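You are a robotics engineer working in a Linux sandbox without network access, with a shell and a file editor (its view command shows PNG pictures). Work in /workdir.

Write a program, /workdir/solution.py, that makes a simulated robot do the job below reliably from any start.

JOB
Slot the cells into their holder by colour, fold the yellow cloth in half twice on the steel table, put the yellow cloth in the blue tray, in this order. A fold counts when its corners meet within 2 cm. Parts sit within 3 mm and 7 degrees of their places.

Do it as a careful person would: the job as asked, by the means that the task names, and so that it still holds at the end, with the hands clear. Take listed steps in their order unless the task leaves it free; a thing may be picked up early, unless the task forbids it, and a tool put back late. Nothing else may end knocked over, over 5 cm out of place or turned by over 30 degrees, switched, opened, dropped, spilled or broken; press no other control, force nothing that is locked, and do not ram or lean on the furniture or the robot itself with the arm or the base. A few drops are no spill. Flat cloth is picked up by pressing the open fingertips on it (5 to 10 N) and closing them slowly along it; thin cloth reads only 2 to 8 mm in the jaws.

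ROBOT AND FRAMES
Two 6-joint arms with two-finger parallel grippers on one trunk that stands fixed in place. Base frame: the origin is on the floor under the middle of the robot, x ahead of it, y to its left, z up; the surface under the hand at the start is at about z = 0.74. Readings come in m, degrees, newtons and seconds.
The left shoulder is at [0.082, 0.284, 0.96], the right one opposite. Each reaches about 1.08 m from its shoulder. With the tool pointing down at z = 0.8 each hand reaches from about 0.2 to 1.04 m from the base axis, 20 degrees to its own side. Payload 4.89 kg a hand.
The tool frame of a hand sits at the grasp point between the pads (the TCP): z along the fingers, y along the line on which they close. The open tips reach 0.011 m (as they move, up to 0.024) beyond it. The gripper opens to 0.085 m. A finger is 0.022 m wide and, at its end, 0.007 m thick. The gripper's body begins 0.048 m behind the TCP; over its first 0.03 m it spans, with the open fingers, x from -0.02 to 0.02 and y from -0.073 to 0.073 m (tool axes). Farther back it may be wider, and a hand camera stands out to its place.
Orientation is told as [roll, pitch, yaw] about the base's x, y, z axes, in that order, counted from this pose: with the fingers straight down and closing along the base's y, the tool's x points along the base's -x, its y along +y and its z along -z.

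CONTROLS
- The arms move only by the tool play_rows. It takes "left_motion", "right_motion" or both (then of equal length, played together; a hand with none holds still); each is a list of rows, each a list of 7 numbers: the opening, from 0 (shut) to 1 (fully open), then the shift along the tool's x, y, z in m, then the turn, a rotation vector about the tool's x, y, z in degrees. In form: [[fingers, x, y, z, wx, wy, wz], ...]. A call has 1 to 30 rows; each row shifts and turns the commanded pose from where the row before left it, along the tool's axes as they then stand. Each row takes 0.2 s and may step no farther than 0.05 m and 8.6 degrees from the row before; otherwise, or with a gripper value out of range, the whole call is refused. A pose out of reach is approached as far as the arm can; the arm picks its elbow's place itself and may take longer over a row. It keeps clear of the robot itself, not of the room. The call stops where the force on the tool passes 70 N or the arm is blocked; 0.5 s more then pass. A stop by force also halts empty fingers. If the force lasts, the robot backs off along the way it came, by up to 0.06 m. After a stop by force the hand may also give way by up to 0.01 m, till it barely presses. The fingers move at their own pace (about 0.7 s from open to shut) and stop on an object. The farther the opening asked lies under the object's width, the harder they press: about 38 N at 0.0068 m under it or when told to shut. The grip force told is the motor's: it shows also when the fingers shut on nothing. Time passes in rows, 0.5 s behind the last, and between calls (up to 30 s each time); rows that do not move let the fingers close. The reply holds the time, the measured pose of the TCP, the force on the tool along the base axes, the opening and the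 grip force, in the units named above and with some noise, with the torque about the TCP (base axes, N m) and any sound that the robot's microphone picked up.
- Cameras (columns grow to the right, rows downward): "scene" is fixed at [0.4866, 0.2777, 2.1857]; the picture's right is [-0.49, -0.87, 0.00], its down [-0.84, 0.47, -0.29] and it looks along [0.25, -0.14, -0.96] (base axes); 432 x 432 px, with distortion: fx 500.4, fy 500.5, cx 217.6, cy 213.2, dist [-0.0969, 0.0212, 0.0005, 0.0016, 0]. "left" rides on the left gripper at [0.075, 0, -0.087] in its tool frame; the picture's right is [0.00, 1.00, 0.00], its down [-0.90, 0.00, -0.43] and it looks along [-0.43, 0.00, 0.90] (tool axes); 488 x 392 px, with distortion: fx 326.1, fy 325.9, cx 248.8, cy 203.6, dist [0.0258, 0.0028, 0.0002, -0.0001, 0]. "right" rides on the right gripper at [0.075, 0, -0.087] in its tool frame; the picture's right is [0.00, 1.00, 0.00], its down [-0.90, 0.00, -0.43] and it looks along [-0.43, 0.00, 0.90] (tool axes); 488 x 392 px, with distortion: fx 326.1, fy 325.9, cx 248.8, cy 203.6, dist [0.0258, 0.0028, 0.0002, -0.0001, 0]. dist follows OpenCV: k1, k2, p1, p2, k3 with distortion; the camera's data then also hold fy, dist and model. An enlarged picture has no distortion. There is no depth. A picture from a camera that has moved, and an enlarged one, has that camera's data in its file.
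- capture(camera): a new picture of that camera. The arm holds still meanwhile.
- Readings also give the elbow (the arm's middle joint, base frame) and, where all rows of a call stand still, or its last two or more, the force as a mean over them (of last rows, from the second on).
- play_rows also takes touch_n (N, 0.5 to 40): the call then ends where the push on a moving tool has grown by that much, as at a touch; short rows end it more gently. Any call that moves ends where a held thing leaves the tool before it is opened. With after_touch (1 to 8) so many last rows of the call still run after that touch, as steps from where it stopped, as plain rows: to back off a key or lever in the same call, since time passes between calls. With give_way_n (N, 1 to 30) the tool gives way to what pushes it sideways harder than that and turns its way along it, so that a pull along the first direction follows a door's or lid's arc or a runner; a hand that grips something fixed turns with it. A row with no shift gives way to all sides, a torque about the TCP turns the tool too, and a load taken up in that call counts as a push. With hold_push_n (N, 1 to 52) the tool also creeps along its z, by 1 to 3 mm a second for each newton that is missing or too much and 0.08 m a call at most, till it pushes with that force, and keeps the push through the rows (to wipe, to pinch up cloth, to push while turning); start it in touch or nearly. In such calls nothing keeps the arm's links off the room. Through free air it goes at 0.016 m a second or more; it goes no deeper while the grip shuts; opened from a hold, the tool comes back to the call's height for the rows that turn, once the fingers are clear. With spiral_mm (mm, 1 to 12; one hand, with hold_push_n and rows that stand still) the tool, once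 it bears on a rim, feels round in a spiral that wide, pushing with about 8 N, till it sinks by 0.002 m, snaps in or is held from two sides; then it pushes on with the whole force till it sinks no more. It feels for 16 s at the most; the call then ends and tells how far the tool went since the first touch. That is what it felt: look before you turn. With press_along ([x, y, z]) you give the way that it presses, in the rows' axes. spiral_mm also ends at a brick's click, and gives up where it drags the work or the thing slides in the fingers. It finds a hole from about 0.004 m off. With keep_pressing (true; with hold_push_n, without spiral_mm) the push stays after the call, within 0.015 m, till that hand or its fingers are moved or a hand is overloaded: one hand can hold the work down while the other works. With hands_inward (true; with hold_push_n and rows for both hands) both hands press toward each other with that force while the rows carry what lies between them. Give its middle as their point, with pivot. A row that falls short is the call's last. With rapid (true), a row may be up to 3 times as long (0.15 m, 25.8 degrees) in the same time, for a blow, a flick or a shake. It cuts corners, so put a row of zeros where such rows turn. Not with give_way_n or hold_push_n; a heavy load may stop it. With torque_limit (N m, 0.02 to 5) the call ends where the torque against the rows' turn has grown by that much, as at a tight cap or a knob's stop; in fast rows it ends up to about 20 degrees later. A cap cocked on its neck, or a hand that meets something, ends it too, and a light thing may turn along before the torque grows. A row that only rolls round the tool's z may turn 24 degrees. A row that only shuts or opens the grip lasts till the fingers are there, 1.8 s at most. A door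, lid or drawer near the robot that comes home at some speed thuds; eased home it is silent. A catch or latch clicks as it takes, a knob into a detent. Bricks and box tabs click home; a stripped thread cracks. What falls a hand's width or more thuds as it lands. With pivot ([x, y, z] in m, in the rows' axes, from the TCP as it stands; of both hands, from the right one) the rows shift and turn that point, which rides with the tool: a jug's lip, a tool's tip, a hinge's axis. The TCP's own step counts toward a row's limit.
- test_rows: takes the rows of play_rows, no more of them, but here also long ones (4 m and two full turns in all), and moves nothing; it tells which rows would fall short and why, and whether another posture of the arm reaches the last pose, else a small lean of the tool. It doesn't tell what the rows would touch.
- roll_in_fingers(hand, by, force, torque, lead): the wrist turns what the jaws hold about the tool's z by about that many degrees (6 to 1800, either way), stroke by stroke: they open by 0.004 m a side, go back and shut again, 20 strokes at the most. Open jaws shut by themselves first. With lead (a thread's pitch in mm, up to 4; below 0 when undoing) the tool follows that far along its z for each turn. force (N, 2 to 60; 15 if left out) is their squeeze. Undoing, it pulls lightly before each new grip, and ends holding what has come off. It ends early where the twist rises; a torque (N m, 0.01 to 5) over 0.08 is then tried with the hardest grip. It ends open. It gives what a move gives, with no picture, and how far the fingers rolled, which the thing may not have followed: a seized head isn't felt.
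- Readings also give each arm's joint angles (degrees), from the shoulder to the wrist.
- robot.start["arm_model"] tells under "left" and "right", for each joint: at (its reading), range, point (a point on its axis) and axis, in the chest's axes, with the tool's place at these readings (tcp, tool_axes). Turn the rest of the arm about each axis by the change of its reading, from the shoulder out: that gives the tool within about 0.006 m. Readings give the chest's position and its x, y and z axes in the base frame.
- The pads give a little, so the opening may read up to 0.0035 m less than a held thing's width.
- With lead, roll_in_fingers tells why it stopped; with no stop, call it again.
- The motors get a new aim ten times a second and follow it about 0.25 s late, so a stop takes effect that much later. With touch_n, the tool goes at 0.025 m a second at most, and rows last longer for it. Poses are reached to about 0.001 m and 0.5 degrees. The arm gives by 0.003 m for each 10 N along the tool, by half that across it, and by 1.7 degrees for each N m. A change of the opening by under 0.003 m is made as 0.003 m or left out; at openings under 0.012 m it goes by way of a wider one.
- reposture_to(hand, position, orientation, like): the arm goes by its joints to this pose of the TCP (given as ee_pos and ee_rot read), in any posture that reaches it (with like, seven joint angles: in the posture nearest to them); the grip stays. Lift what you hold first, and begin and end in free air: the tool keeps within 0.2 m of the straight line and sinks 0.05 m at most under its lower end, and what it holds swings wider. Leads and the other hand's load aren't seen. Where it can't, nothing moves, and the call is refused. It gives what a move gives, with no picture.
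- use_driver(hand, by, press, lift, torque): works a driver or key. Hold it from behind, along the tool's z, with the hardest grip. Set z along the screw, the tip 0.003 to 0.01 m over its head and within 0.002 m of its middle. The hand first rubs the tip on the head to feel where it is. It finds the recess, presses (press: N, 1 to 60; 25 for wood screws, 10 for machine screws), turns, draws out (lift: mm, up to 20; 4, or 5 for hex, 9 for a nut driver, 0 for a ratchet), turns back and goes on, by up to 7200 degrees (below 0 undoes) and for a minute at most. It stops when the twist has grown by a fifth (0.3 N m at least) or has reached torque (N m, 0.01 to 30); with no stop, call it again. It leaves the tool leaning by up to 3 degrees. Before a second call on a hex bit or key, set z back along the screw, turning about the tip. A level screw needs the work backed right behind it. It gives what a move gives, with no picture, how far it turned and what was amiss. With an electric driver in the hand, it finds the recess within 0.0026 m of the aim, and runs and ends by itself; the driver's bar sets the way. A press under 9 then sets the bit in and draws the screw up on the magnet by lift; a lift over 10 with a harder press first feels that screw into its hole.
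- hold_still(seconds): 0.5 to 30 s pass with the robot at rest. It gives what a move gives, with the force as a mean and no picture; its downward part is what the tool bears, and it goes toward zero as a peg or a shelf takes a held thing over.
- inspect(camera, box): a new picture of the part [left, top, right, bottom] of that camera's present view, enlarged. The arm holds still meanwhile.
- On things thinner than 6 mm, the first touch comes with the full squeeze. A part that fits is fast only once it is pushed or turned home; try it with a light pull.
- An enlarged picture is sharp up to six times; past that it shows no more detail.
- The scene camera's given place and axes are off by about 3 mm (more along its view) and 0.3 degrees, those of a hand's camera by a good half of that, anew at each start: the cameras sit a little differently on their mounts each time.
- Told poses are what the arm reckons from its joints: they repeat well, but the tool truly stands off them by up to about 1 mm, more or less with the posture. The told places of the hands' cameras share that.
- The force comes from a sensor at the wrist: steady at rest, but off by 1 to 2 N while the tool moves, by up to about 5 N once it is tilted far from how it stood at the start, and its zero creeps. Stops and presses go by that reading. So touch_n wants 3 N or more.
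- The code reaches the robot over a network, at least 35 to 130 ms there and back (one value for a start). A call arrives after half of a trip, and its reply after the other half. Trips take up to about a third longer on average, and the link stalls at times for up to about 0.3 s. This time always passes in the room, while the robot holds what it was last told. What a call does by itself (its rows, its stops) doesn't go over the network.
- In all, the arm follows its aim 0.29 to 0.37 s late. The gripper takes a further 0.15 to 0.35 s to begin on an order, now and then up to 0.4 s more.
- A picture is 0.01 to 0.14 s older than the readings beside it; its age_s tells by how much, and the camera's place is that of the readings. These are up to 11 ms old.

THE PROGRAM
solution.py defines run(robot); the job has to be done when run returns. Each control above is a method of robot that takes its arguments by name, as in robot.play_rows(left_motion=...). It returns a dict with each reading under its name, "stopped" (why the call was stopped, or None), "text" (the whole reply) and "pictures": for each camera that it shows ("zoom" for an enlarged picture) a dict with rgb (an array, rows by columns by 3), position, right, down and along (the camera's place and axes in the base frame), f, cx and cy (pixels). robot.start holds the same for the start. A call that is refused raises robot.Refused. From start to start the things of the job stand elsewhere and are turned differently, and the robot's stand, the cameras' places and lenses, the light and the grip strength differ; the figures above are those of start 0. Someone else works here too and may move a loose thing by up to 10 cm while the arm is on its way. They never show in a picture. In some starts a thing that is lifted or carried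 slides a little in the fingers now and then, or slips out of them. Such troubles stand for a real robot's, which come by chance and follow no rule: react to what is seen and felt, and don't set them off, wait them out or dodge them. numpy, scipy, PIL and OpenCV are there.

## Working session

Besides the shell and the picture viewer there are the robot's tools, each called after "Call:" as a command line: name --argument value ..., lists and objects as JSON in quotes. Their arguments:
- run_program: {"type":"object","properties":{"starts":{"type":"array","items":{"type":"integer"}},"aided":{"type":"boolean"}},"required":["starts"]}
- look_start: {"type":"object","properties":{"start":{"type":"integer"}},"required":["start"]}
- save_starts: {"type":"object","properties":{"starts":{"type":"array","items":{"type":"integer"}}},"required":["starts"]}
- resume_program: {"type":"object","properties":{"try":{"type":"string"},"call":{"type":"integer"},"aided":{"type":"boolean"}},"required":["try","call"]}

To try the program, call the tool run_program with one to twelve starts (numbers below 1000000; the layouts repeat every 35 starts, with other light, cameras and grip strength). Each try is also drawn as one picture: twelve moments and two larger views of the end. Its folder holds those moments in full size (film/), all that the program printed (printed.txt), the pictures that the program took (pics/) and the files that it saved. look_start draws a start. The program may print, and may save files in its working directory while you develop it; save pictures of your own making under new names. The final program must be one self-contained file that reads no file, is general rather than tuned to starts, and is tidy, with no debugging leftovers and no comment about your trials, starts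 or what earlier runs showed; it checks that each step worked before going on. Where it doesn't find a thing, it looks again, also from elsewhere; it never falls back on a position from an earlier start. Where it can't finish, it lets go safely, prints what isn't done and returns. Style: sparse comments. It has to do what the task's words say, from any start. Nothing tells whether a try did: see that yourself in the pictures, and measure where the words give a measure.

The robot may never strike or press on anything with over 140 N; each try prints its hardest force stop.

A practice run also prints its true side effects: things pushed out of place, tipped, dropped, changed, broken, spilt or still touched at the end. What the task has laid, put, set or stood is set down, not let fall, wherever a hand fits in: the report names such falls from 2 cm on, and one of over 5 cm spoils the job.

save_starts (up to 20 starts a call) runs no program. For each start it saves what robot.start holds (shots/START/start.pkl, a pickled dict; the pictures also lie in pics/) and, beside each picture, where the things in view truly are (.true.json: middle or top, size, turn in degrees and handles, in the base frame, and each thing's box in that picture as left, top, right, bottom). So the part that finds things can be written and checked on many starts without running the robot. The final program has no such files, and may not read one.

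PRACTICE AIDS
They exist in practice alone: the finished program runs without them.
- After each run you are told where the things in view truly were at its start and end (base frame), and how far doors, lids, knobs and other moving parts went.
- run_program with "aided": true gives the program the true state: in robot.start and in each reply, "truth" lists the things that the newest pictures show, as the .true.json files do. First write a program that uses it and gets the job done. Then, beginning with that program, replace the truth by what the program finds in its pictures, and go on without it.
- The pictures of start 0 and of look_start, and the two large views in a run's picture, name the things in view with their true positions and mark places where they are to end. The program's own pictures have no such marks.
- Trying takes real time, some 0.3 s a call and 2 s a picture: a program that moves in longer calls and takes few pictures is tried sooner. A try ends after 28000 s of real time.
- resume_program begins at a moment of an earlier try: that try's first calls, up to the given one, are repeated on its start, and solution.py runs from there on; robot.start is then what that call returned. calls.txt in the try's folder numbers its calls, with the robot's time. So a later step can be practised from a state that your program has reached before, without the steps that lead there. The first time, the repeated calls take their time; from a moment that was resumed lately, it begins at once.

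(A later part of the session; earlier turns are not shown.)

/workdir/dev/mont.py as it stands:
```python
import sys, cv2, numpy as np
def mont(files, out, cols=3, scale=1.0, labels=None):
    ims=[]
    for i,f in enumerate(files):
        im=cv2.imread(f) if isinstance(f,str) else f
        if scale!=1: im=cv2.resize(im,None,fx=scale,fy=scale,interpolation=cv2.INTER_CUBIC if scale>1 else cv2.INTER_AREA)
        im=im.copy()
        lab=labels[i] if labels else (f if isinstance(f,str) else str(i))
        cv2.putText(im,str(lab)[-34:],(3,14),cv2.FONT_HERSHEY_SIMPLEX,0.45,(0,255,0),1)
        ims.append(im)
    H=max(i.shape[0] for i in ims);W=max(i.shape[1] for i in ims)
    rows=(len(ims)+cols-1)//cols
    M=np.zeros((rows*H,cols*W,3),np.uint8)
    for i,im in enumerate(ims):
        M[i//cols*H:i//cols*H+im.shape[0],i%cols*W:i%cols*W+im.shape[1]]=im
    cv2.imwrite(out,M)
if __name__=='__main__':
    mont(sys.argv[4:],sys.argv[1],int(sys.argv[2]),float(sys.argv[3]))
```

Call:
run_program --starts '[1,9,11,22,8,30]' --aided true

```text
start 1: the program ran to its end; ended at 113 s after 43 calls; force stops 0; side effects: none; picture: runs/011_start1/film.png
truly, at the start (base frame, m): red reference cell middle [0.859, 0.511, 0.764], turned 95.0 degrees; orange reference cell middle [0.67, 0.192, 0.764], turned 160.0 degrees; yellow reference cell middle [0.74, 0.27, 0.764], turned -51.0 degrees; green reference cell middle [0.722, 0.491, 0.764], turned -72.0 degrees; blue reference cell middle [0.627, 0.205, 0.764], turned 122.0 degrees; purple reference cell middle [0.672, 0.29, 0.764], turned 136.0 degrees; pink reference cell middle [0.86, 0.135, 0.764], turned -57.0 degrees; white reference cell middle [0.689, 0.461, 0.764], turned 90.0 degrees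; black reference cell middle [0.633, 0.253, 0.764], turned 58.0 degrees; yellow cloth middle [0.759, -0.023, 0.758], its own corners [[0.753, 0.042, 0.742], [0.835, -0.063, 0.741], [0.778, -0.127, 0.741], [0.608, 0.02, 0.741]], 31% lying open; steel table top [0.974, -0.01, 0.74], turned -90.0 degrees; cel tray top [0.79, -0.35, 0.744], turned -90.0 degrees; wooden cell holder middle [0.86, 0.3, 0.753], turned -90.0 degrees; blue tray middle [0.79, -0.35, 0.751], turned -90.0 degrees
truly, at the end (base frame, m): red reference cell middle [0.859, 0.511, 0.764], turned 95.0 degrees; pink reference cell middle [0.86, 0.135, 0.764], turned -57.0 degrees; yellow cloth middle [0.789, -0.344, 0.75], its own corners [[0.775, -0.232, 0.776], [0.744, -0.29, 0.75], [0.722, -0.275, 0.75], [0.762, -0.236, 0.773]], 29% lying open; steel table top [0.974, -0.01, 0.74], turned -90.0 degrees; cel tray top [0.79, -0.35, 0.744], turned -90.0 degrees; blue tray middle [0.79, -0.35, 0.751], turned -90.0 degrees; wooden cell holder middle [0.86, 0.3, 0.753], turned -90.0 degrees
seq 0.0 side
gap2 0.0184 [[-0.002, -0.004, -0.001], [0.0, 0.0, 0.0], [-0.011, -0.009, 0.004], [-0.009, -0.016, -0.001]]
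gap3 0.073 [[0.031, 0.058, 0.026], [0.0, 0.0, 0.0], [-0.022, 0.015, 0.0], [0.018, 0.054, 0.023]]

start 9: the program ran to its end; ended at 96 s after 38 calls; force stops 0; side effects: none; picture: runs/011_start9/film.png
truly, at the start (base frame, m): red reference cell middle [0.762, 0.387, 0.764], turned 150.0 degrees; orange reference cell middle [0.721, 0.317, 0.764], turned -127.0 degrees; yellow reference cell middle [0.682, 0.049, 0.764], turned -44.0 degrees; green reference cell middle [0.611, 0.241, 0.764], turned -164.0 degrees; blue reference cell middle [0.653, 0.101, 0.764], turned -112.0 degrees; purple reference cell middle [0.737, 0.151, 0.764], turned 129.0 degrees; pink reference cell middle [0.768, 0.049, 0.764], turned 81.0 degrees; white reference cell middle [0.672, 0.185, 0.764], turned 38.0 degrees; grey reference cell middle [0.635, 0.168, 0.764], turned 136.0 degrees; black reference cell middle [0.707, 0.237, 0.764], turned -127.0 degrees; yellow cloth middle [0.75, -0.092, 0.758], its own corners [[0.778, -0.056, 0.741], [0.801, -0.164, 0.741], [0.725, -0.211, 0.741], [0.64, 0.015, 0.742]], 31% lying open; steel table top [0.974, -0.11, 0.74], turned -90.0 degrees; cel tray top [0.79, -0.45, 0.744], turned -90.0 degrees; blue tray middle [0.79, -0.45, 0.751], turned -90.0 degrees; wooden cell holder middle [0.86, 0.2, 0.753], turned -90.0 degrees
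truly, at the end (base frame, m): orange reference cell middle [0.721, 0.317, 0.764], turned -127.0 degrees; yellow reference cell middle [0.682, 0.049, 0.764], turned -44.0 degrees; green reference cell middle [0.611, 0.241, 0.764], turned -164.0 degrees; blue reference cell middle [0.653, 0.101, 0.764], turned -112.0 degrees; purple reference cell middle [0.737, 0.151, 0.764], turned 129.0 degrees; pink reference cell middle [0.768, 0.049, 0.764], turned 81.0 degrees; white reference cell middle [0.672, 0.185, 0.764], turned 38.0 degrees; grey reference cell middle [0.635, 0.168, 0.764], turned 136.0 degrees; black reference cell middle [0.707, 0.237, 0.764], turned -127.0 degrees; yellow cloth middle [0.785, -0.387, 0.751], its own corners [[0.696, -0.247, 0.746], [0.776, -0.454, 0.745], [0.767, -0.443, 0.745], [0.701, -0.251, 0.743]], 44% lying open; steel table top [0.974, -0.11, 0.74], turned -90.0 degrees; cel tray top [0.79, -0.45, 0.744], turned -90.0 degrees; blue tray middle [0.79, -0.45, 0.751], turned -90.0 degrees; wooden cell holder middle [0.86, 0.2, 0.753], turned -90.0 degrees
sim 0.0 across
gap2 0.3171 [[0.001, 0.316, 0.003], [0.0, 0.0, 0.0], [0.005, -0.001, -0.002], [0.006, 0.311, 0.0]]
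gap3 0.2219 [[-0.08, 0.207, 0.001], [0.0, 0.0, 0.0], [-0.009, 0.011, 0.0], [-0.075, 0.203, -0.002]]

start 11: the program ran to its end; ended at 117 s after 43 calls; force stops 0; side effects: none; picture: runs/011_start11/film.png
truly, at the start (base frame, m): red reference cell middle [0.801, 0.476, 0.764], turned 172.0 degrees; orange reference cell middle [0.693, 0.227, 0.764], turned -113.0 degrees; yellow reference cell middle [0.792, 0.177, 0.764], turned 60.0 degrees; green reference cell middle [0.667, 0.537, 0.764], turned 4.0 degrees; blue reference cell middle [0.679, 0.189, 0.764], turned 63.0 degrees; purple reference cell middle [0.784, 0.389, 0.764], turned -13.0 degrees; pink reference cell middle [0.831, 0.222, 0.764], turned 136.0 degrees; white reference cell middle [0.719, 0.462, 0.764], turned 177.0 degrees; grey reference cell middle [0.617, 0.285, 0.764], turned 158.0 degrees; black reference cell middle [0.722, 0.263, 0.764], turned -155.0 degrees; yellow cloth middle [0.753, -0.034, 0.758], its own corners [[0.757, 0.004, 0.741], [0.83, -0.068, 0.741], [0.763, -0.16, 0.741], [0.598, 0.015, 0.741]], 32% lying open; steel table top [0.974, 0.04, 0.74], turned -90.0 degrees; cel tray top [0.79, -0.3, 0.744], turned -90.0 degrees; wooden cell holder middle [0.86, 0.35, 0.753], turned -90.0 degrees; blue tray middle [0.79, -0.3, 0.751], turned -90.0 degrees
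truly, at the end (base frame, m): red reference cell middle [0.801, 0.476, 0.764], turned 172.0 degrees; orange reference cell middle [0.693, 0.227, 0.764], turned -113.0 degrees; yellow reference cell middle [0.792, 0.177, 0.764], turned 60.0 degrees; blue reference cell middle [0.679, 0.189, 0.764], turned 63.0 degrees; pink reference cell middle [0.831, 0.222, 0.764], turned 136.0 degrees; grey reference cell middle [0.617, 0.285, 0.764], turned 158.0 degrees; black reference cell middle [0.722, 0.263, 0.764], turned -155.0 degrees; yellow cloth middle [0.794, -0.328, 0.749], its own corners [[0.73, -0.235, 0.745], [0.748, -0.237, 0.747], [0.688, -0.306, 0.747], [0.687, -0.306, 0.745]], 29% lying open; steel table top [0.974, 0.04, 0.74], turned -90.0 degrees; cel tray top [0.79, -0.3, 0.744], turned -90.0 degrees; blue tray middle [0.79, -0.3, 0.751], turned -90.0 degrees; wooden cell holder middle [0.86, 0.35, 0.753], turned -90.0 degrees
seq 0.005 along
gap2 0.0971 [[-0.018, -0.009, 0.0], [0.0, 0.0, 0.0], [-0.056, -0.076, 0.001], [-0.055, -0.08, 0.0]]
gap3 0.0921 [[-0.018, 0.002, -0.002], [0.0, 0.0, 0.0], [-0.06, -0.069, 0.0], [-0.061, -0.069, -0.002]]

start 22: the program ran to its end; ended at 85 s after 39 calls; force stops 0; side effects: none; picture: runs/011_start22/film.png
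truly, at the start (base frame, m): red reference cell middle [0.676, 0.312, 0.764], turned -23.0 degrees; orange reference cell middle [0.712, 0.326, 0.764], turned 180.0 degrees; yellow reference cell middle [0.634, 0.057, 0.764], turned 162.0 degrees; green reference cell middle [0.615, 0.319, 0.764], turned 74.0 degrees; blue reference cell middle [0.735, 0.098, 0.764], turned 173.0 degrees; purple reference cell middle [0.812, 0.331, 0.764], turned 47.0 degrees; pink reference cell middle [0.775, 0.238, 0.764], turned 105.0 degrees; white reference cell middle [0.665, 0.204, 0.764], turned -66.0 degrees; grey reference cell middle [0.729, 0.156, 0.764], turned -41.0 degrees; black reference cell middle [0.688, 0.174, 0.764], turned -7.0 degrees; yellow cloth middle [0.757, -0.149, 0.759], its own corners [[0.75, -0.098, 0.741], [0.844, -0.176, 0.741], [0.798, -0.243, 0.741], [0.607, -0.095, 0.741]], 31% lying open; steel table top [0.974, -0.11, 0.74], turned -90.0 degrees; cel tray top [0.79, -0.45, 0.744], turned -90.0 degrees
truly, at the end (base frame, m): yellow reference cell middle [0.634, 0.057, 0.764], turned 162.0 degrees; blue reference cell middle [0.735, 0.098, 0.764], turned 173.0 degrees; purple reference cell middle [0.812, 0.331, 0.764], turned 47.0 degrees; grey reference cell middle [0.729, 0.156, 0.764], turned -41.0 degrees; yellow cloth middle [0.77, -0.395, 0.749], its own corners [[0.677, -0.254, 0.745], [0.734, -0.552, 0.746], [0.723, -0.553, 0.745], [0.683, -0.254, 0.743]], 48% lying open; steel table top [0.974, -0.11, 0.74], turned -90.0 degrees; cel tray top [0.79, -0.45, 0.744], turned -90.0 degrees; blue tray middle [0.79, -0.45, 0.751], turned -90.0 degrees; wooden cell holder middle [0.86, 0.2, 0.753], turned -90.0 degrees
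sim 0.005 side
gap2 0.3171 [[0.0, 0.313, 0.005], [0.0, 0.0, 0.0], [0.005, -0.004, 0.0], [0.005, 0.31, 0.002]]
gap3 0.3034 [[-0.057, 0.298, -0.001], [0.0, 0.0, 0.0], [-0.011, -0.001, -0.001], [-0.051, 0.298, -0.003]]

start 8: the program ran to its end; ended at 115 s after 44 calls; force stops 0; side effects: none; picture: runs/011_start8/film.png
truly, at the start (base frame, m): red reference cell middle [0.803, 0.427, 0.764], turned 156.0 degrees; orange reference cell middle [0.752, 0.428, 0.764], turned -100.0 degrees; yellow reference cell middle [0.933, 0.158, 0.764], turned 152.0 degrees; green reference cell middle [0.764, 0.565, 0.764], turned -6.0 degrees; blue reference cell middle [0.773, 0.133, 0.764], turned -29.0 degrees; purple reference cell middle [0.715, 0.301, 0.764], turned -58.0 degrees; pink reference cell middle [0.709, 0.16, 0.764], turned -106.0 degrees; white reference cell middle [0.677, 0.289, 0.764], turned 68.0 degrees; grey reference cell middle [0.829, 0.229, 0.764], turned -24.0 degrees; black reference cell middle [0.739, 0.267, 0.764], turned -91.0 degrees; yellow cloth middle [0.805, -0.027, 0.758], its own corners [[0.823, 0.016, 0.741], [0.852, -0.103, 0.741], [0.755, -0.136, 0.741], [0.722, 0.098, 0.744]], 32% lying open; steel table top [1.024, -0.01, 0.74], turned -90.0 degrees; cel tray top [0.84, -0.35, 0.744], turned -90.0 degrees; wooden cell holder middle [0.91, 0.3, 0.753], turned -90.0 degrees
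truly, at the end (base frame, m): red reference cell middle [0.803, 0.427, 0.764], turned 156.0 degrees; orange reference cell middle [0.752, 0.428, 0.764], turned -100.0 degrees; yellow reference cell middle [0.933, 0.158, 0.764], turned 152.0 degrees; blue reference cell middle [0.773, 0.133, 0.764], turned -28.0 degrees; purple reference cell middle [0.715, 0.301, 0.764], turned -58.0 degrees; pink reference cell middle [0.709, 0.16, 0.764], turned -106.0 degrees; white reference cell middle [0.677, 0.289, 0.764], turned 68.0 degrees; grey reference cell middle [0.829, 0.229, 0.764], turned -24.0 degrees; black reference cell middle [0.739, 0.267, 0.764], turned -91.0 degrees; yellow cloth middle [0.85, -0.351, 0.753], its own corners [[0.808, -0.245, 0.745], [0.821, -0.261, 0.748], [0.762, -0.286, 0.748], [0.762, -0.291, 0.745]], 26% lying open; steel table top [1.024, -0.01, 0.74], turned -90.0 degrees; cel tray top [0.84, -0.35, 0.744], turned -90.0 degrees; blue tray middle [0.84, -0.35, 0.751], turned -90.0 degrees; wooden cell holder middle [0.91, 0.3, 0.753], turned -90.0 degrees
seq 0.005 across
gap2 0.0828 [[-0.011, -0.016, 0.0], [0.0, 0.0, 0.0], [-0.037, -0.069, 0.002], [-0.035, -0.075, 0.0]]
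gap3 0.0663 [[-0.013, 0.016, -0.003], [0.0, 0.0, 0.0], [-0.059, -0.025, 0.0], [-0.059, -0.03, -0.003]]

start 30: the program ran to its end; ended at 96 s after 40 calls; force stops 0; side effects: none; picture: runs/011_start30/film.png
truly, at the start (base frame, m): red reference cell middle [0.795, 0.471, 0.764], turned -98.0 degrees; orange reference cell middle [0.72, 0.402, 0.764], turned -87.0 degrees; yellow reference cell middle [0.715, 0.219, 0.764], turned 64.0 degrees; green reference cell middle [0.782, 0.41, 0.764], turned -73.0 degrees; blue reference cell middle [0.672, 0.116, 0.764], turned 22.0 degrees; purple reference cell middle [0.643, 0.262, 0.764], turned 134.0 degrees; pink reference cell middle [0.682, 0.189, 0.764], turned -79.0 degrees; white reference cell middle [0.639, 0.427, 0.764], turned 79.0 degrees; grey reference cell middle [0.701, 0.273, 0.764], turned 78.0 degrees; black reference cell middle [0.78, 0.294, 0.764], turned 90.0 degrees; yellow cloth middle [0.734, 0.006, 0.756], its own corners [[0.748, 0.035, 0.741], [0.796, -0.049, 0.741], [0.747, -0.101, 0.741], [0.6, 0.092, 0.741]], 32% lying open; steel table top [0.974, -0.01, 0.74], turned -90.0 degrees; cel tray top [0.79, -0.35, 0.744], turned -90.0 degrees; wooden cell holder middle [0.86, 0.3, 0.753], turned -90.0 degrees
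truly, at the end (base frame, m): red reference cell middle [0.795, 0.471, 0.764], turned -98.0 degrees; orange reference cell middle [0.72, 0.402, 0.764], turned -87.0 degrees; yellow reference cell middle [0.715, 0.219, 0.764], turned 64.0 degrees; green reference cell middle [0.782, 0.41, 0.764], turned -73.0 degrees; blue reference cell middle [0.705, 0.128, 0.746], turned -69.0 degrees; purple reference cell middle [0.643, 0.262, 0.764], turned 134.0 degrees; pink reference cell middle [0.682, 0.189, 0.764], turned -79.0 degrees; white reference cell middle [0.639, 0.427, 0.764], turned 79.0 degrees; grey reference cell middle [0.701, 0.273, 0.764], turned 78.0 degrees; black reference cell middle [0.78, 0.294, 0.764], turned 90.0 degrees; yellow cloth middle [0.792, -0.285, 0.748], its own corners [[0.709, -0.14, 0.745], [0.729, -0.444, 0.746], [0.725, -0.439, 0.745], [0.714, -0.142, 0.744]], 49% lying open; steel table top [0.974, -0.01, 0.74], turned -90.0 degrees; cel tray top [0.79, -0.35, 0.744], turned -90.0 degrees; blue tray middle [0.79, -0.35, 0.751], turned -90.0 degrees; wooden cell holder middle [0.86, 0.3, 0.753], turned -90.0 degrees
sim 0.0 along
gap2 0.315 [[0.001, 0.315, 0.004], [0.0, 0.0, 0.0], [0.004, 0.0, 0.0], [0.006, 0.311, 0.002]]
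gap3 0.3047 [[-0.02, 0.304, -0.001], [0.0, 0.0, 0.0], [-0.004, 0.005, -0.001], [-0.015, 0.302, -0.002]]
```

```bash
cd /workdir; F=""; for s in 1 9 11 22 8 30; do P=runs/011_start$s/pics; F="$F $(ls $P/*.png | grep -v 000_ | grep -v scene | tail -5)"; echo == $s; grep -E "^(eased|SHORT|stopped|up|laid)" runs/011_start$s/log.txt | tail -n +5 | sed -E 's/\[[^]]*\], //g' | cut -c1-100 | tr '\n' ';'; done;  python3 dev/mont.py view/a.png 5 0.6 $F
```

```text
== 1
eased 67.1 (0.0056, 2.3) (0.058, 0.0) 334;eased 80.1 (0.0056, 2.0) (0.0048, 4.4) 402;up 82.5 (0.0056, 2.5) (0.0048, 4.9) 419;laid 89.3 (0.0045, 21.6) (0.0045, 4.8) 482;eased 104.1 (0.0252, 0.0) (0.0081, 14.0) 566;laid 109.4 (0.0252, 0.0) (0.0031, 3.4) 606;== 9
SHORT right 0.0088 time: 51.5 | left_ee_pos: [0.6286, -0.0716, 0.8814] | left_ee_rot: [-0.1, -0.1, -;SHORT left 0.0532 time: 53.3 | left_ee_pos: [0.6242, -0.1378, 0.8207] | left_ee_rot: [-0.1, -10.3, -;SHORT right 0.0598 time: 53.3 | left_ee_pos: [0.6242, -0.1378, 0.8207] | left_ee_rot: [-0.1, -10.3, ;eased 59.2 (0.0, 19.4) (0.0, 21.6) 265;stopped: stopped in row 1 (left hand): the arm was blocked (arm near the other arm); the commanded p;up 60.2 (0.0, 19.5) (0.0, 21.7) 269;stopped: stopped in row 1 (left hand): the arm was blocked (arm near the other arm); the commanded p;laid 66.5 (0.0, 19.8) (0.0, 22.3) 283;eased 87.8 (0.0259, 0.0) (0.0024, 27.0) 366;laid 92.4 (0.0259, 0.0) (0.0024, 26.6) 394;== 11
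eased 64.6 (0.0125, 21.5) (0.0585, 0.0) 319;eased 78.2 (0.0125, 21.2) (0.0046, 3.6) 397;up 80.7 (0.0125, 22.3) (0.0046, 4.5) 414;laid 88.4 (0.003, 8.9) (0.0046, 4.7) 479;eased 108.2 (0.0251, 0.0) (0.0034, 22.9) 585;laid 113.5 (0.0251, 0.1) (0.0034, 22.7) 627;== 22
SHORT right 0.0074 time: 48.4 | left_ee_pos: [0.6283, -0.0737, 0.879] | left_ee_rot: [0.3, 0.1, -0.1;SHORT left 0.052 time: 50.1 | left_ee_pos: [0.6237, -0.1407, 0.8195] | left_ee_rot: [0.1, -10.7, 0.3;SHORT right 0.0612 time: 50.1 | left_ee_pos: [0.6237, -0.1407, 0.8195] | left_ee_rot: [0.1, -10.7, 0;stopped: stopped in row 1 (left hand): the arm was blocked (arm near the other arm); the commanded p;eased 55.3 (0.0, 16.8) (0.0, 19.3) 255;SHORT left 0.1571 time: 56.4 | left_ee_pos: [0.6299, -0.1437, 0.7823] | left_ee_rot: [0.0, -11.7, 0.;SHORT right 0.1657 time: 56.4 | left_ee_pos: [0.6299, -0.1437, 0.7823] | left_ee_rot: [0.0, -11.7, 0;up 56.4 (0.0, 17.4) (0.0, 19.7) 260;stopped: stopped in row 2 (left hand): the arm was blocked (hand on the other arm); the commanded po;laid 62.6 (0.0, 17.1) (0.0, 19.8) 277;eased 76.5 (0.026, 0.1) (0.0052, 16.1) 327;laid 81.5 (0.026, 0.1) (0.0044, 13.8) 358;== 8
eased 66.4 (0.0125, 19.6) (0.058, 0.1) 335;eased 80.9 (0.0125, 19.7) (0.0041, 20.7) 425;up 83.3 (0.0125, 19.2) (0.0041, 20.2) 446;laid 90.7 (0.012, 18.3) (0.0041, 20.9) 507;eased 106.2 (0.0252, 0.0) (0.0043, 13.0) 589;laid 111.5 (0.0252, 0.1) (0.0043, 13.6) 628;== 30
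SHORT left 0.0363 time: 56.5 | left_ee_pos: [0.6214, -0.0434, 0.8056] | left_ee_rot: [0.1, -12.9, -0;SHORT right 0.0438 time: 56.5 | left_ee_pos: [0.6214, -0.0434, 0.8056] | left_ee_rot: [0.1, -12.9, -;eased 62.2 (0.0, 23.2) (0.0, 23.3) 285;SHORT left 0.1459 time: 63.5 | left_ee_pos: [0.6257, -0.0428, 0.7925] | left_ee_rot: [0.1, -13.2, -0;SHORT right 0.147 time: 63.5 | left_ee_pos: [0.6257, -0.0428, 0.7925] | left_ee_rot: [0.1, -13.2, -0;up 63.5 (0.0, 23.2) (0.0, 23.6) 290;laid 71.4 (0.0, 23.3) (0.0, 23.0) 308;SHORT right 0.0051 time: 87.3 | left_ee_pos: [0.6307, 0.3203, 0.9993] | left_ee_rot: [-0.2, 0.1, -0.;eased 87.3 (0.0259, 0.1) (0.0026, 29.1) 362;laid 91.8 (0.0259, 0.0) (0.0026, 29.1) 390;
```

View /workdir/view/a.png

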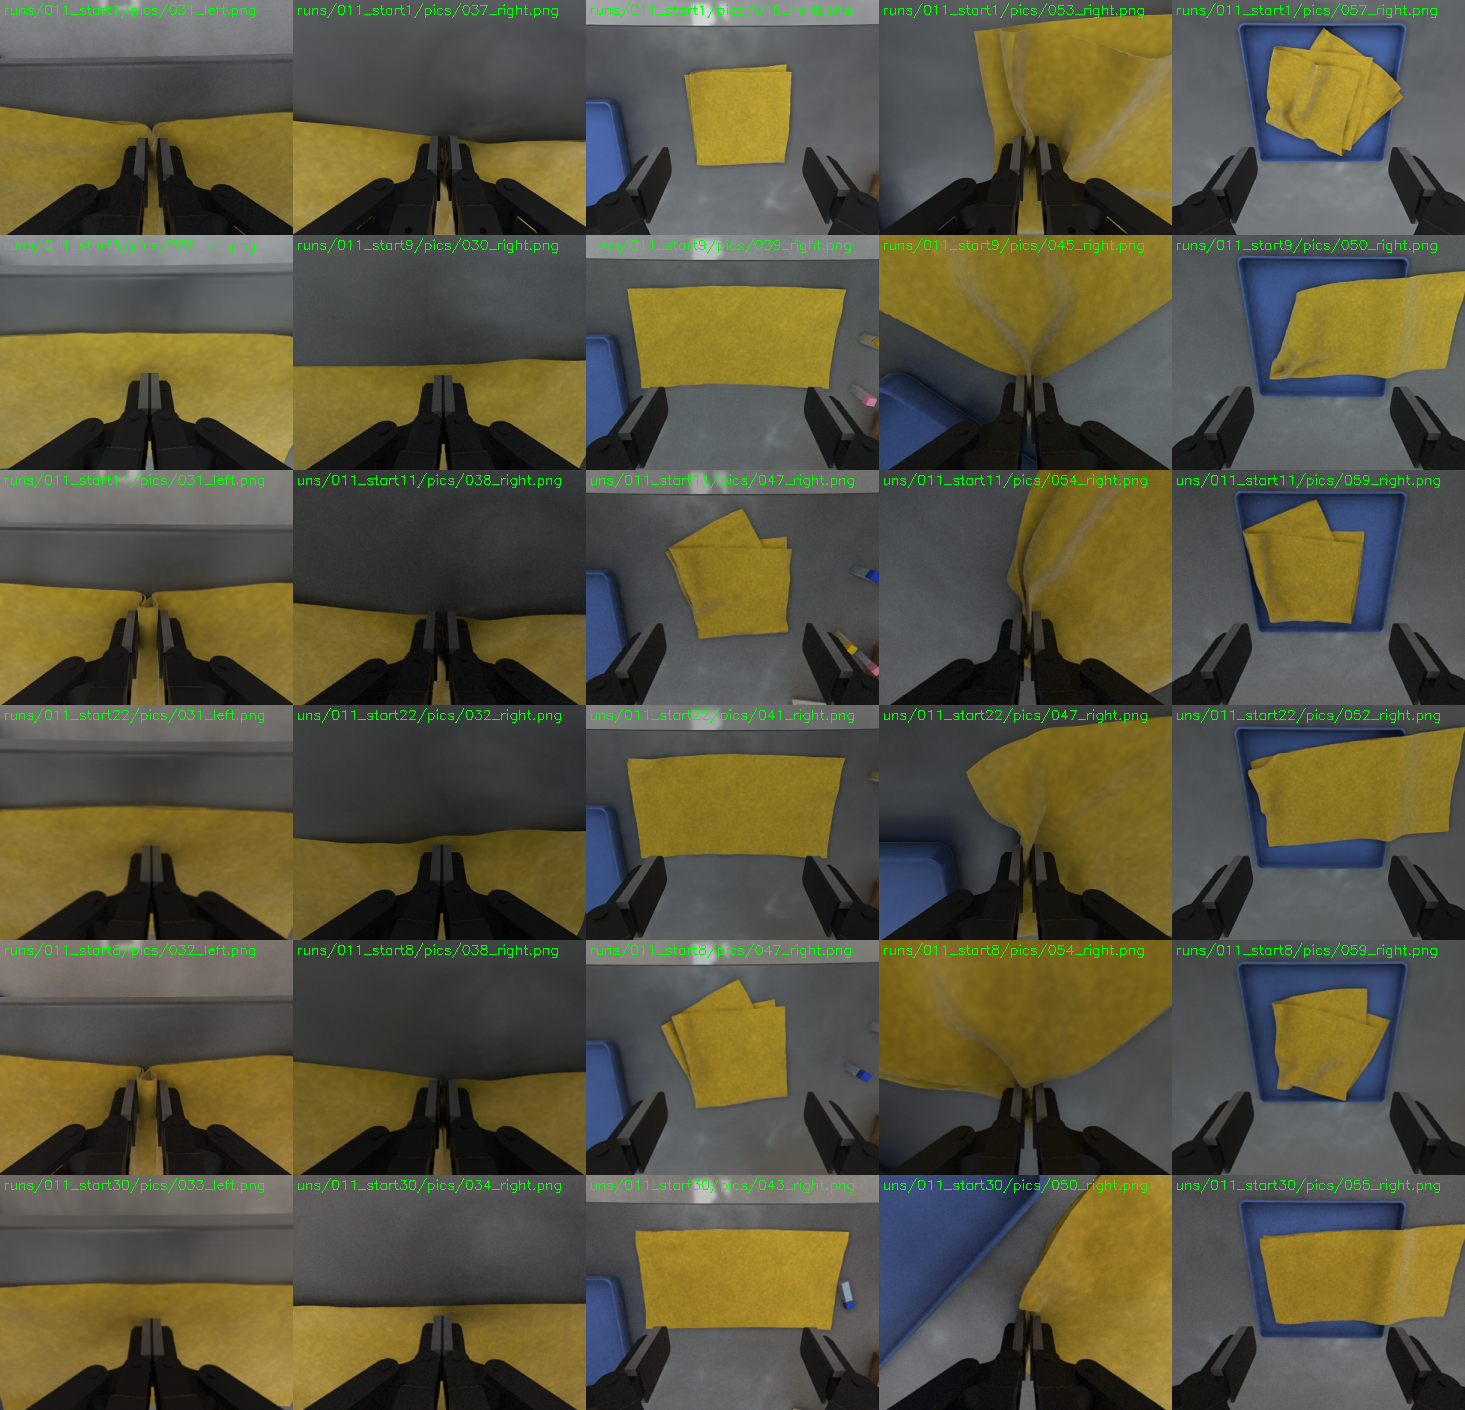

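```bash
cd /workdir; ls; ls dev runs view; cat dev/lib1.py; cat dev/pre.py
```

```text
dev
pics
runs
shots
solution.py
start0
view
dev:
e1.py
e2.py
e3.py
e4.py
e5.py
e6.py
e7.py
e8.py
lib0.py
lib1.py
mont.py
pre.py
truth.py

runs:
003_start27
004_start1
005_start1
006_start10
006_start5
006_start7
006_start9
007_start1
007_start11
007_start22
007_start30
007_start8
007_start9
008_start1
008_start11
008_start22
008_start8
008_start9
009_start1
009_start11
009_start22
009_start30
009_start8
009_start9
010_start9
011_start1
011_start11
011_start22
011_start30
011_start8
011_start9

view:
a.png
b.png
c.png
import time, pickle
import cv2
import numpy as np
from scipy.spatial.transform import Rotation as Rot
np.set_printoptions(precision=4, suppress=True, linewidth=200)
DOWN = np.diag([-1.0, 1.0, -1.0])
HANDS = ("left", "right")
TOP=0.74; TIP=0.0245
LOG=[]
T0=time.time()
def log(*a):
    with open("log.txt","a") as f: print(*a,file=f)
def unit(v): v=np.array(v,float); return v/np.linalg.norm(v)
def rot(roll=0, pitch=0, yaw=0):
    return Rot.from_euler("xyz", [roll, pitch, yaw], degrees=True).as_matrix() @ DOWN
def tipped(p,R):
    """TCP for the lowest part of the tips at p."""
    drop=0.011*abs(R[2,0])
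    return np.array(p,float)-R[:,2]*TIP+[0,0,drop]
class Bot:
    def __init__(s, robot):
        s.r = robot; s.last = dict(robot.start); s.grip = {h: (0.0 if s.last[h+"_gripper_force"]>10 else min(1.0, s.last[h + "_gripper_width"] / 0.085)) for h in HANDS}; s.shots = {}
    def pose(s, h):
        return np.array(s.last[h + "_ee_pos"]), rot(*s.last[h + "_ee_rot"])
    def note(s, rep):
        s.last.update(rep); return rep
    def path(s, ways, step=0.045, turn=8.0, hold=0, **kw):
        """ways: list of {hand:(p,R[,grip])} ; optional key step"""
        hands=[h for h in HANDS if any(h in w for w in ways)]
        at={h:s.pose(h) for h in hands}; rows={h:[] for h in hands}
        for way in ways:
            n=way.get("rows",1); plan={}
            for h in hands:
                p0,R0=at[h]; g=way.get(h,(None,None))
                p1 = p0 if g[0] is None else np.array(g[0], float)
                R1 = R0 if g[1] is None else g[1]
                if len(g) > 2: s.grip[h] = g[2]
                w = Rot.from_matrix(R0.T @ R1).as_rotvec()
                n = max(n, int(np.ceil(np.linalg.norm(p1 - p0) / way.get("step",step))), int(np.ceil(np.degrees(np.linalg.norm(w)) / turn)))
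                plan[h] = (p0, R0, p1, w); at[h]=(p1,R1)
            for h, (p0, R0, p1, w) in plan.items():
                rows[h] += [[float(x) for x in [s.grip[h], *((R0 @ Rot.from_rotvec(w * i / n).as_matrix()).T @ (p1 - p0) / n), *np.degrees(w / n)]] for i in range(n)]
        for h in hands: rows[h] += [[float(s.grip[h]), 0, 0, 0, 0, 0, 0]] * hold
        for i in range(0, len(rows[hands[0]]), 30):
            rep = s.note(s.r.play_rows(**{h + "_motion": r[i:i + 30] for h, r in rows.items()}, **kw))
            if rep["stopped"]: log("stopped:", rep["stopped"][:110]); break
        for h in hands:
            e=np.linalg.norm(s.pose(h)[0]-at[h][0])
            if e>0.005 and not rep["stopped"]: log("SHORT",h,round(e,4),rep["text"][:200].replace("\n"," | "))
        return rep
    def move(s, step=0.045, turn=8.0, hold=0, **kw):
        way={h: kw.pop(h) for h in HANDS if h in kw}
        return s.path([way],step,turn,hold,**kw)
    def shot(s, cam, name=None, box=None):
        rep = s.note(s.r.capture(camera=cam) if box is None else s.r.inspect(camera=cam, box=box))
        p = rep["pictures"][cam if box is None else "zoom"]
        if name: s.shots[name] = p
        return p
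    def dump(s):
        pickle.dump(s.shots, open("shots.pkl", "wb"))
    def show(b,tag):
        L=b.last; log(tag, L["time"], *[(L[h+"_ee_pos"], L[h+"_contact_force"],L[h+"_gripper_width"], L[h+"_gripper_force"]) for h in HANDS], round(time.time()-T0))
    def truth(b,name="yellow cloth"):
        for t in (b.last.get("truth") or []):
            if t["name"]==name: return t
    def pinch(b,spots,w=0.042,press=7,n=8):
        """spots {hand:(xy,R)}"""
        g=w/0.085
        b.path([{h:(tipped([*xy,TOP+0.06],R),R,g) for h,(xy,R) in spots.items()},
                {**{h:(tipped([*xy,TOP+0.002],R),R,g) for h,(xy,R) in spots.items()},"step":0.02}]); b.show("down")
        rows=[[float(x),0,0,0,0,0,0] for x in [g,*np.linspace(g,0,n),0,0]]
        b.note(b.r.play_rows(**{h+"_motion":rows for h in spots},hold_push_n=press))
        for h in spots: b.grip[h]=0
        b.show("shut")
    def stretch(b,force=2.0,most=0.08):
        for i in range(int(most/0.006)):
            (pl,_),(pr,_)=b.pose("left"),b.pose("right"); u=unit(pl-pr)
            f=(np.array(b.last["right_contact_force"])-b.last["left_contact_force"])@u/2
            if f>force: break
            d=0.006 if f<0.7 else 0.002
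            b.move(left=(pl+d*u,None),right=(pr-d*u,None))
        b.show("stretched")
        return np.linalg.norm(b.pose("left")[0]-b.pose("right")[0])
def corners(b):
    t=b.truth(); C=np.array(t["own_corners"]); 
    log("cloth",C.tolist(),"open",t["lies_open"],"top",t["top_z"],{k:v for k,v in t.items() if k not in("name","own_corners","corners","lies_open","top_z","centre")})
    return C
def survey(b,E,Y,x=0.12,z=1.08):
    b.move(left=([E+0.05,Y+0.33,1.0],rot()),right=([E+x,Y-0.04,z],rot(0,8,0),1.0))
    b.shot("right")
    return corners(b)
def lean(yaw,tilt):
    return rot(0,-tilt,yaw)
def gaps(C):
    D=np.linalg.norm(C[:,None]-C[None],axis=2); return round(D.max(),4)
def first_fold(b,xend=0.17):
    tray=b.truth("cel tray")["top"]; E=tray[0]-0.21; Y=tray[1]+0.34; y=Y-0.04
    t=b.truth(); C=np.array(t["own_corners"])[:,:2]; m=np.array(t["centre"][:2])
    pl=C[3]+0.028*unit(m-C[3]); pr=C[2]+0.025*unit(m-C[2]+[-0.03,0])
    e=pl-pr; yaw=np.degrees(np.arctan2(e[1],e[0]))-90
    R=rot(0,0,yaw)
    b.pinch({"left":(pl,R),"right":(pr,R)})
    b.path([dict(left=([*pl,0.85],R),right=([*pr,0.85],R),step=0.025),dict(left=([E+0.05,y+0.115,1.1],rot()),right=([E+0.05,y-0.115,1.1],rot()))],step=0.035); b.show("up")
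    d=b.stretch()/2
    def both(x,z,R,d,R2=None,**k): return dict(left=(tipped([x,y+d,z],R),R),right=(tipped([x,y-d,z],R if R2 is None else R2),R if R2 is None else R2),**k)
    Rt=rot(0,-25,0)
    b.path([both(E-0.06,1.08,rot(),d),both(E-0.06,0.92,rot(),d),both(E+0.12,0.82,Rt,d,step=0.03),both(E+0.29,0.75,Rt,d,step=0.03)]); b.show("laid")
    b.path([dict(left=(None,None,0.4),right=(None,None,0.4),rows=3),both(E+0.29,0.85,Rt,d)])
    C=survey(b,E,Y)[:,:2]
    L=np.linalg.norm(C[0]-C[1]); log("L",L)
    v=unit(C[0]-C[1]); u=np.array([v[1],-v[0]])
    pl=C[0]+u*L/2-v*0.016; pr=C[1]+u*L/2+v*0.016
    yaw=np.degrees(np.arctan2(u[1],u[0]))
    Rl=rot(0,0,yaw-90); Rr=rot(0,0,yaw+90)
    b.move(left=([pl[0],pl[1],0.9],Rl,0.5),right=([pr[0],pr[1],0.9],Rr,0.5))
    b.pinch({"left":(pl,Rl),"right":(pr,Rr)})
    d=L/2-0.012
    Rl2,Rr2=rot(0,0,-90),rot(0,0,90)
    b.path([dict(left=([*pl,0.80],Rl),right=([*pr,0.80],Rr),step=0.015),dict(left=([*pl,0.95],Rl),right=([*pr,0.95],Rr),step=0.03),both(E-0.04,0.93,Rl2,d,Rr2)],step=0.035); b.show("up")
    b.path([both(E-0.04,0.84,Rl2,d,Rr2),both(E+0.08,0.78,Rl2,d,Rr2),both(E+xend,0.748,Rl2,d,Rr2)],step=0.025); b.show("laid")
    b.path([dict(left=(None,None,0.25),right=(None,None,0.25),rows=3),both(E+xend,0.85,Rl2,d,Rr2,step=0.03)])
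    C=survey(b,E,Y,0.1,0.98)
    return tray,E,Y,y,C,int(round(m[0]*1000))
```

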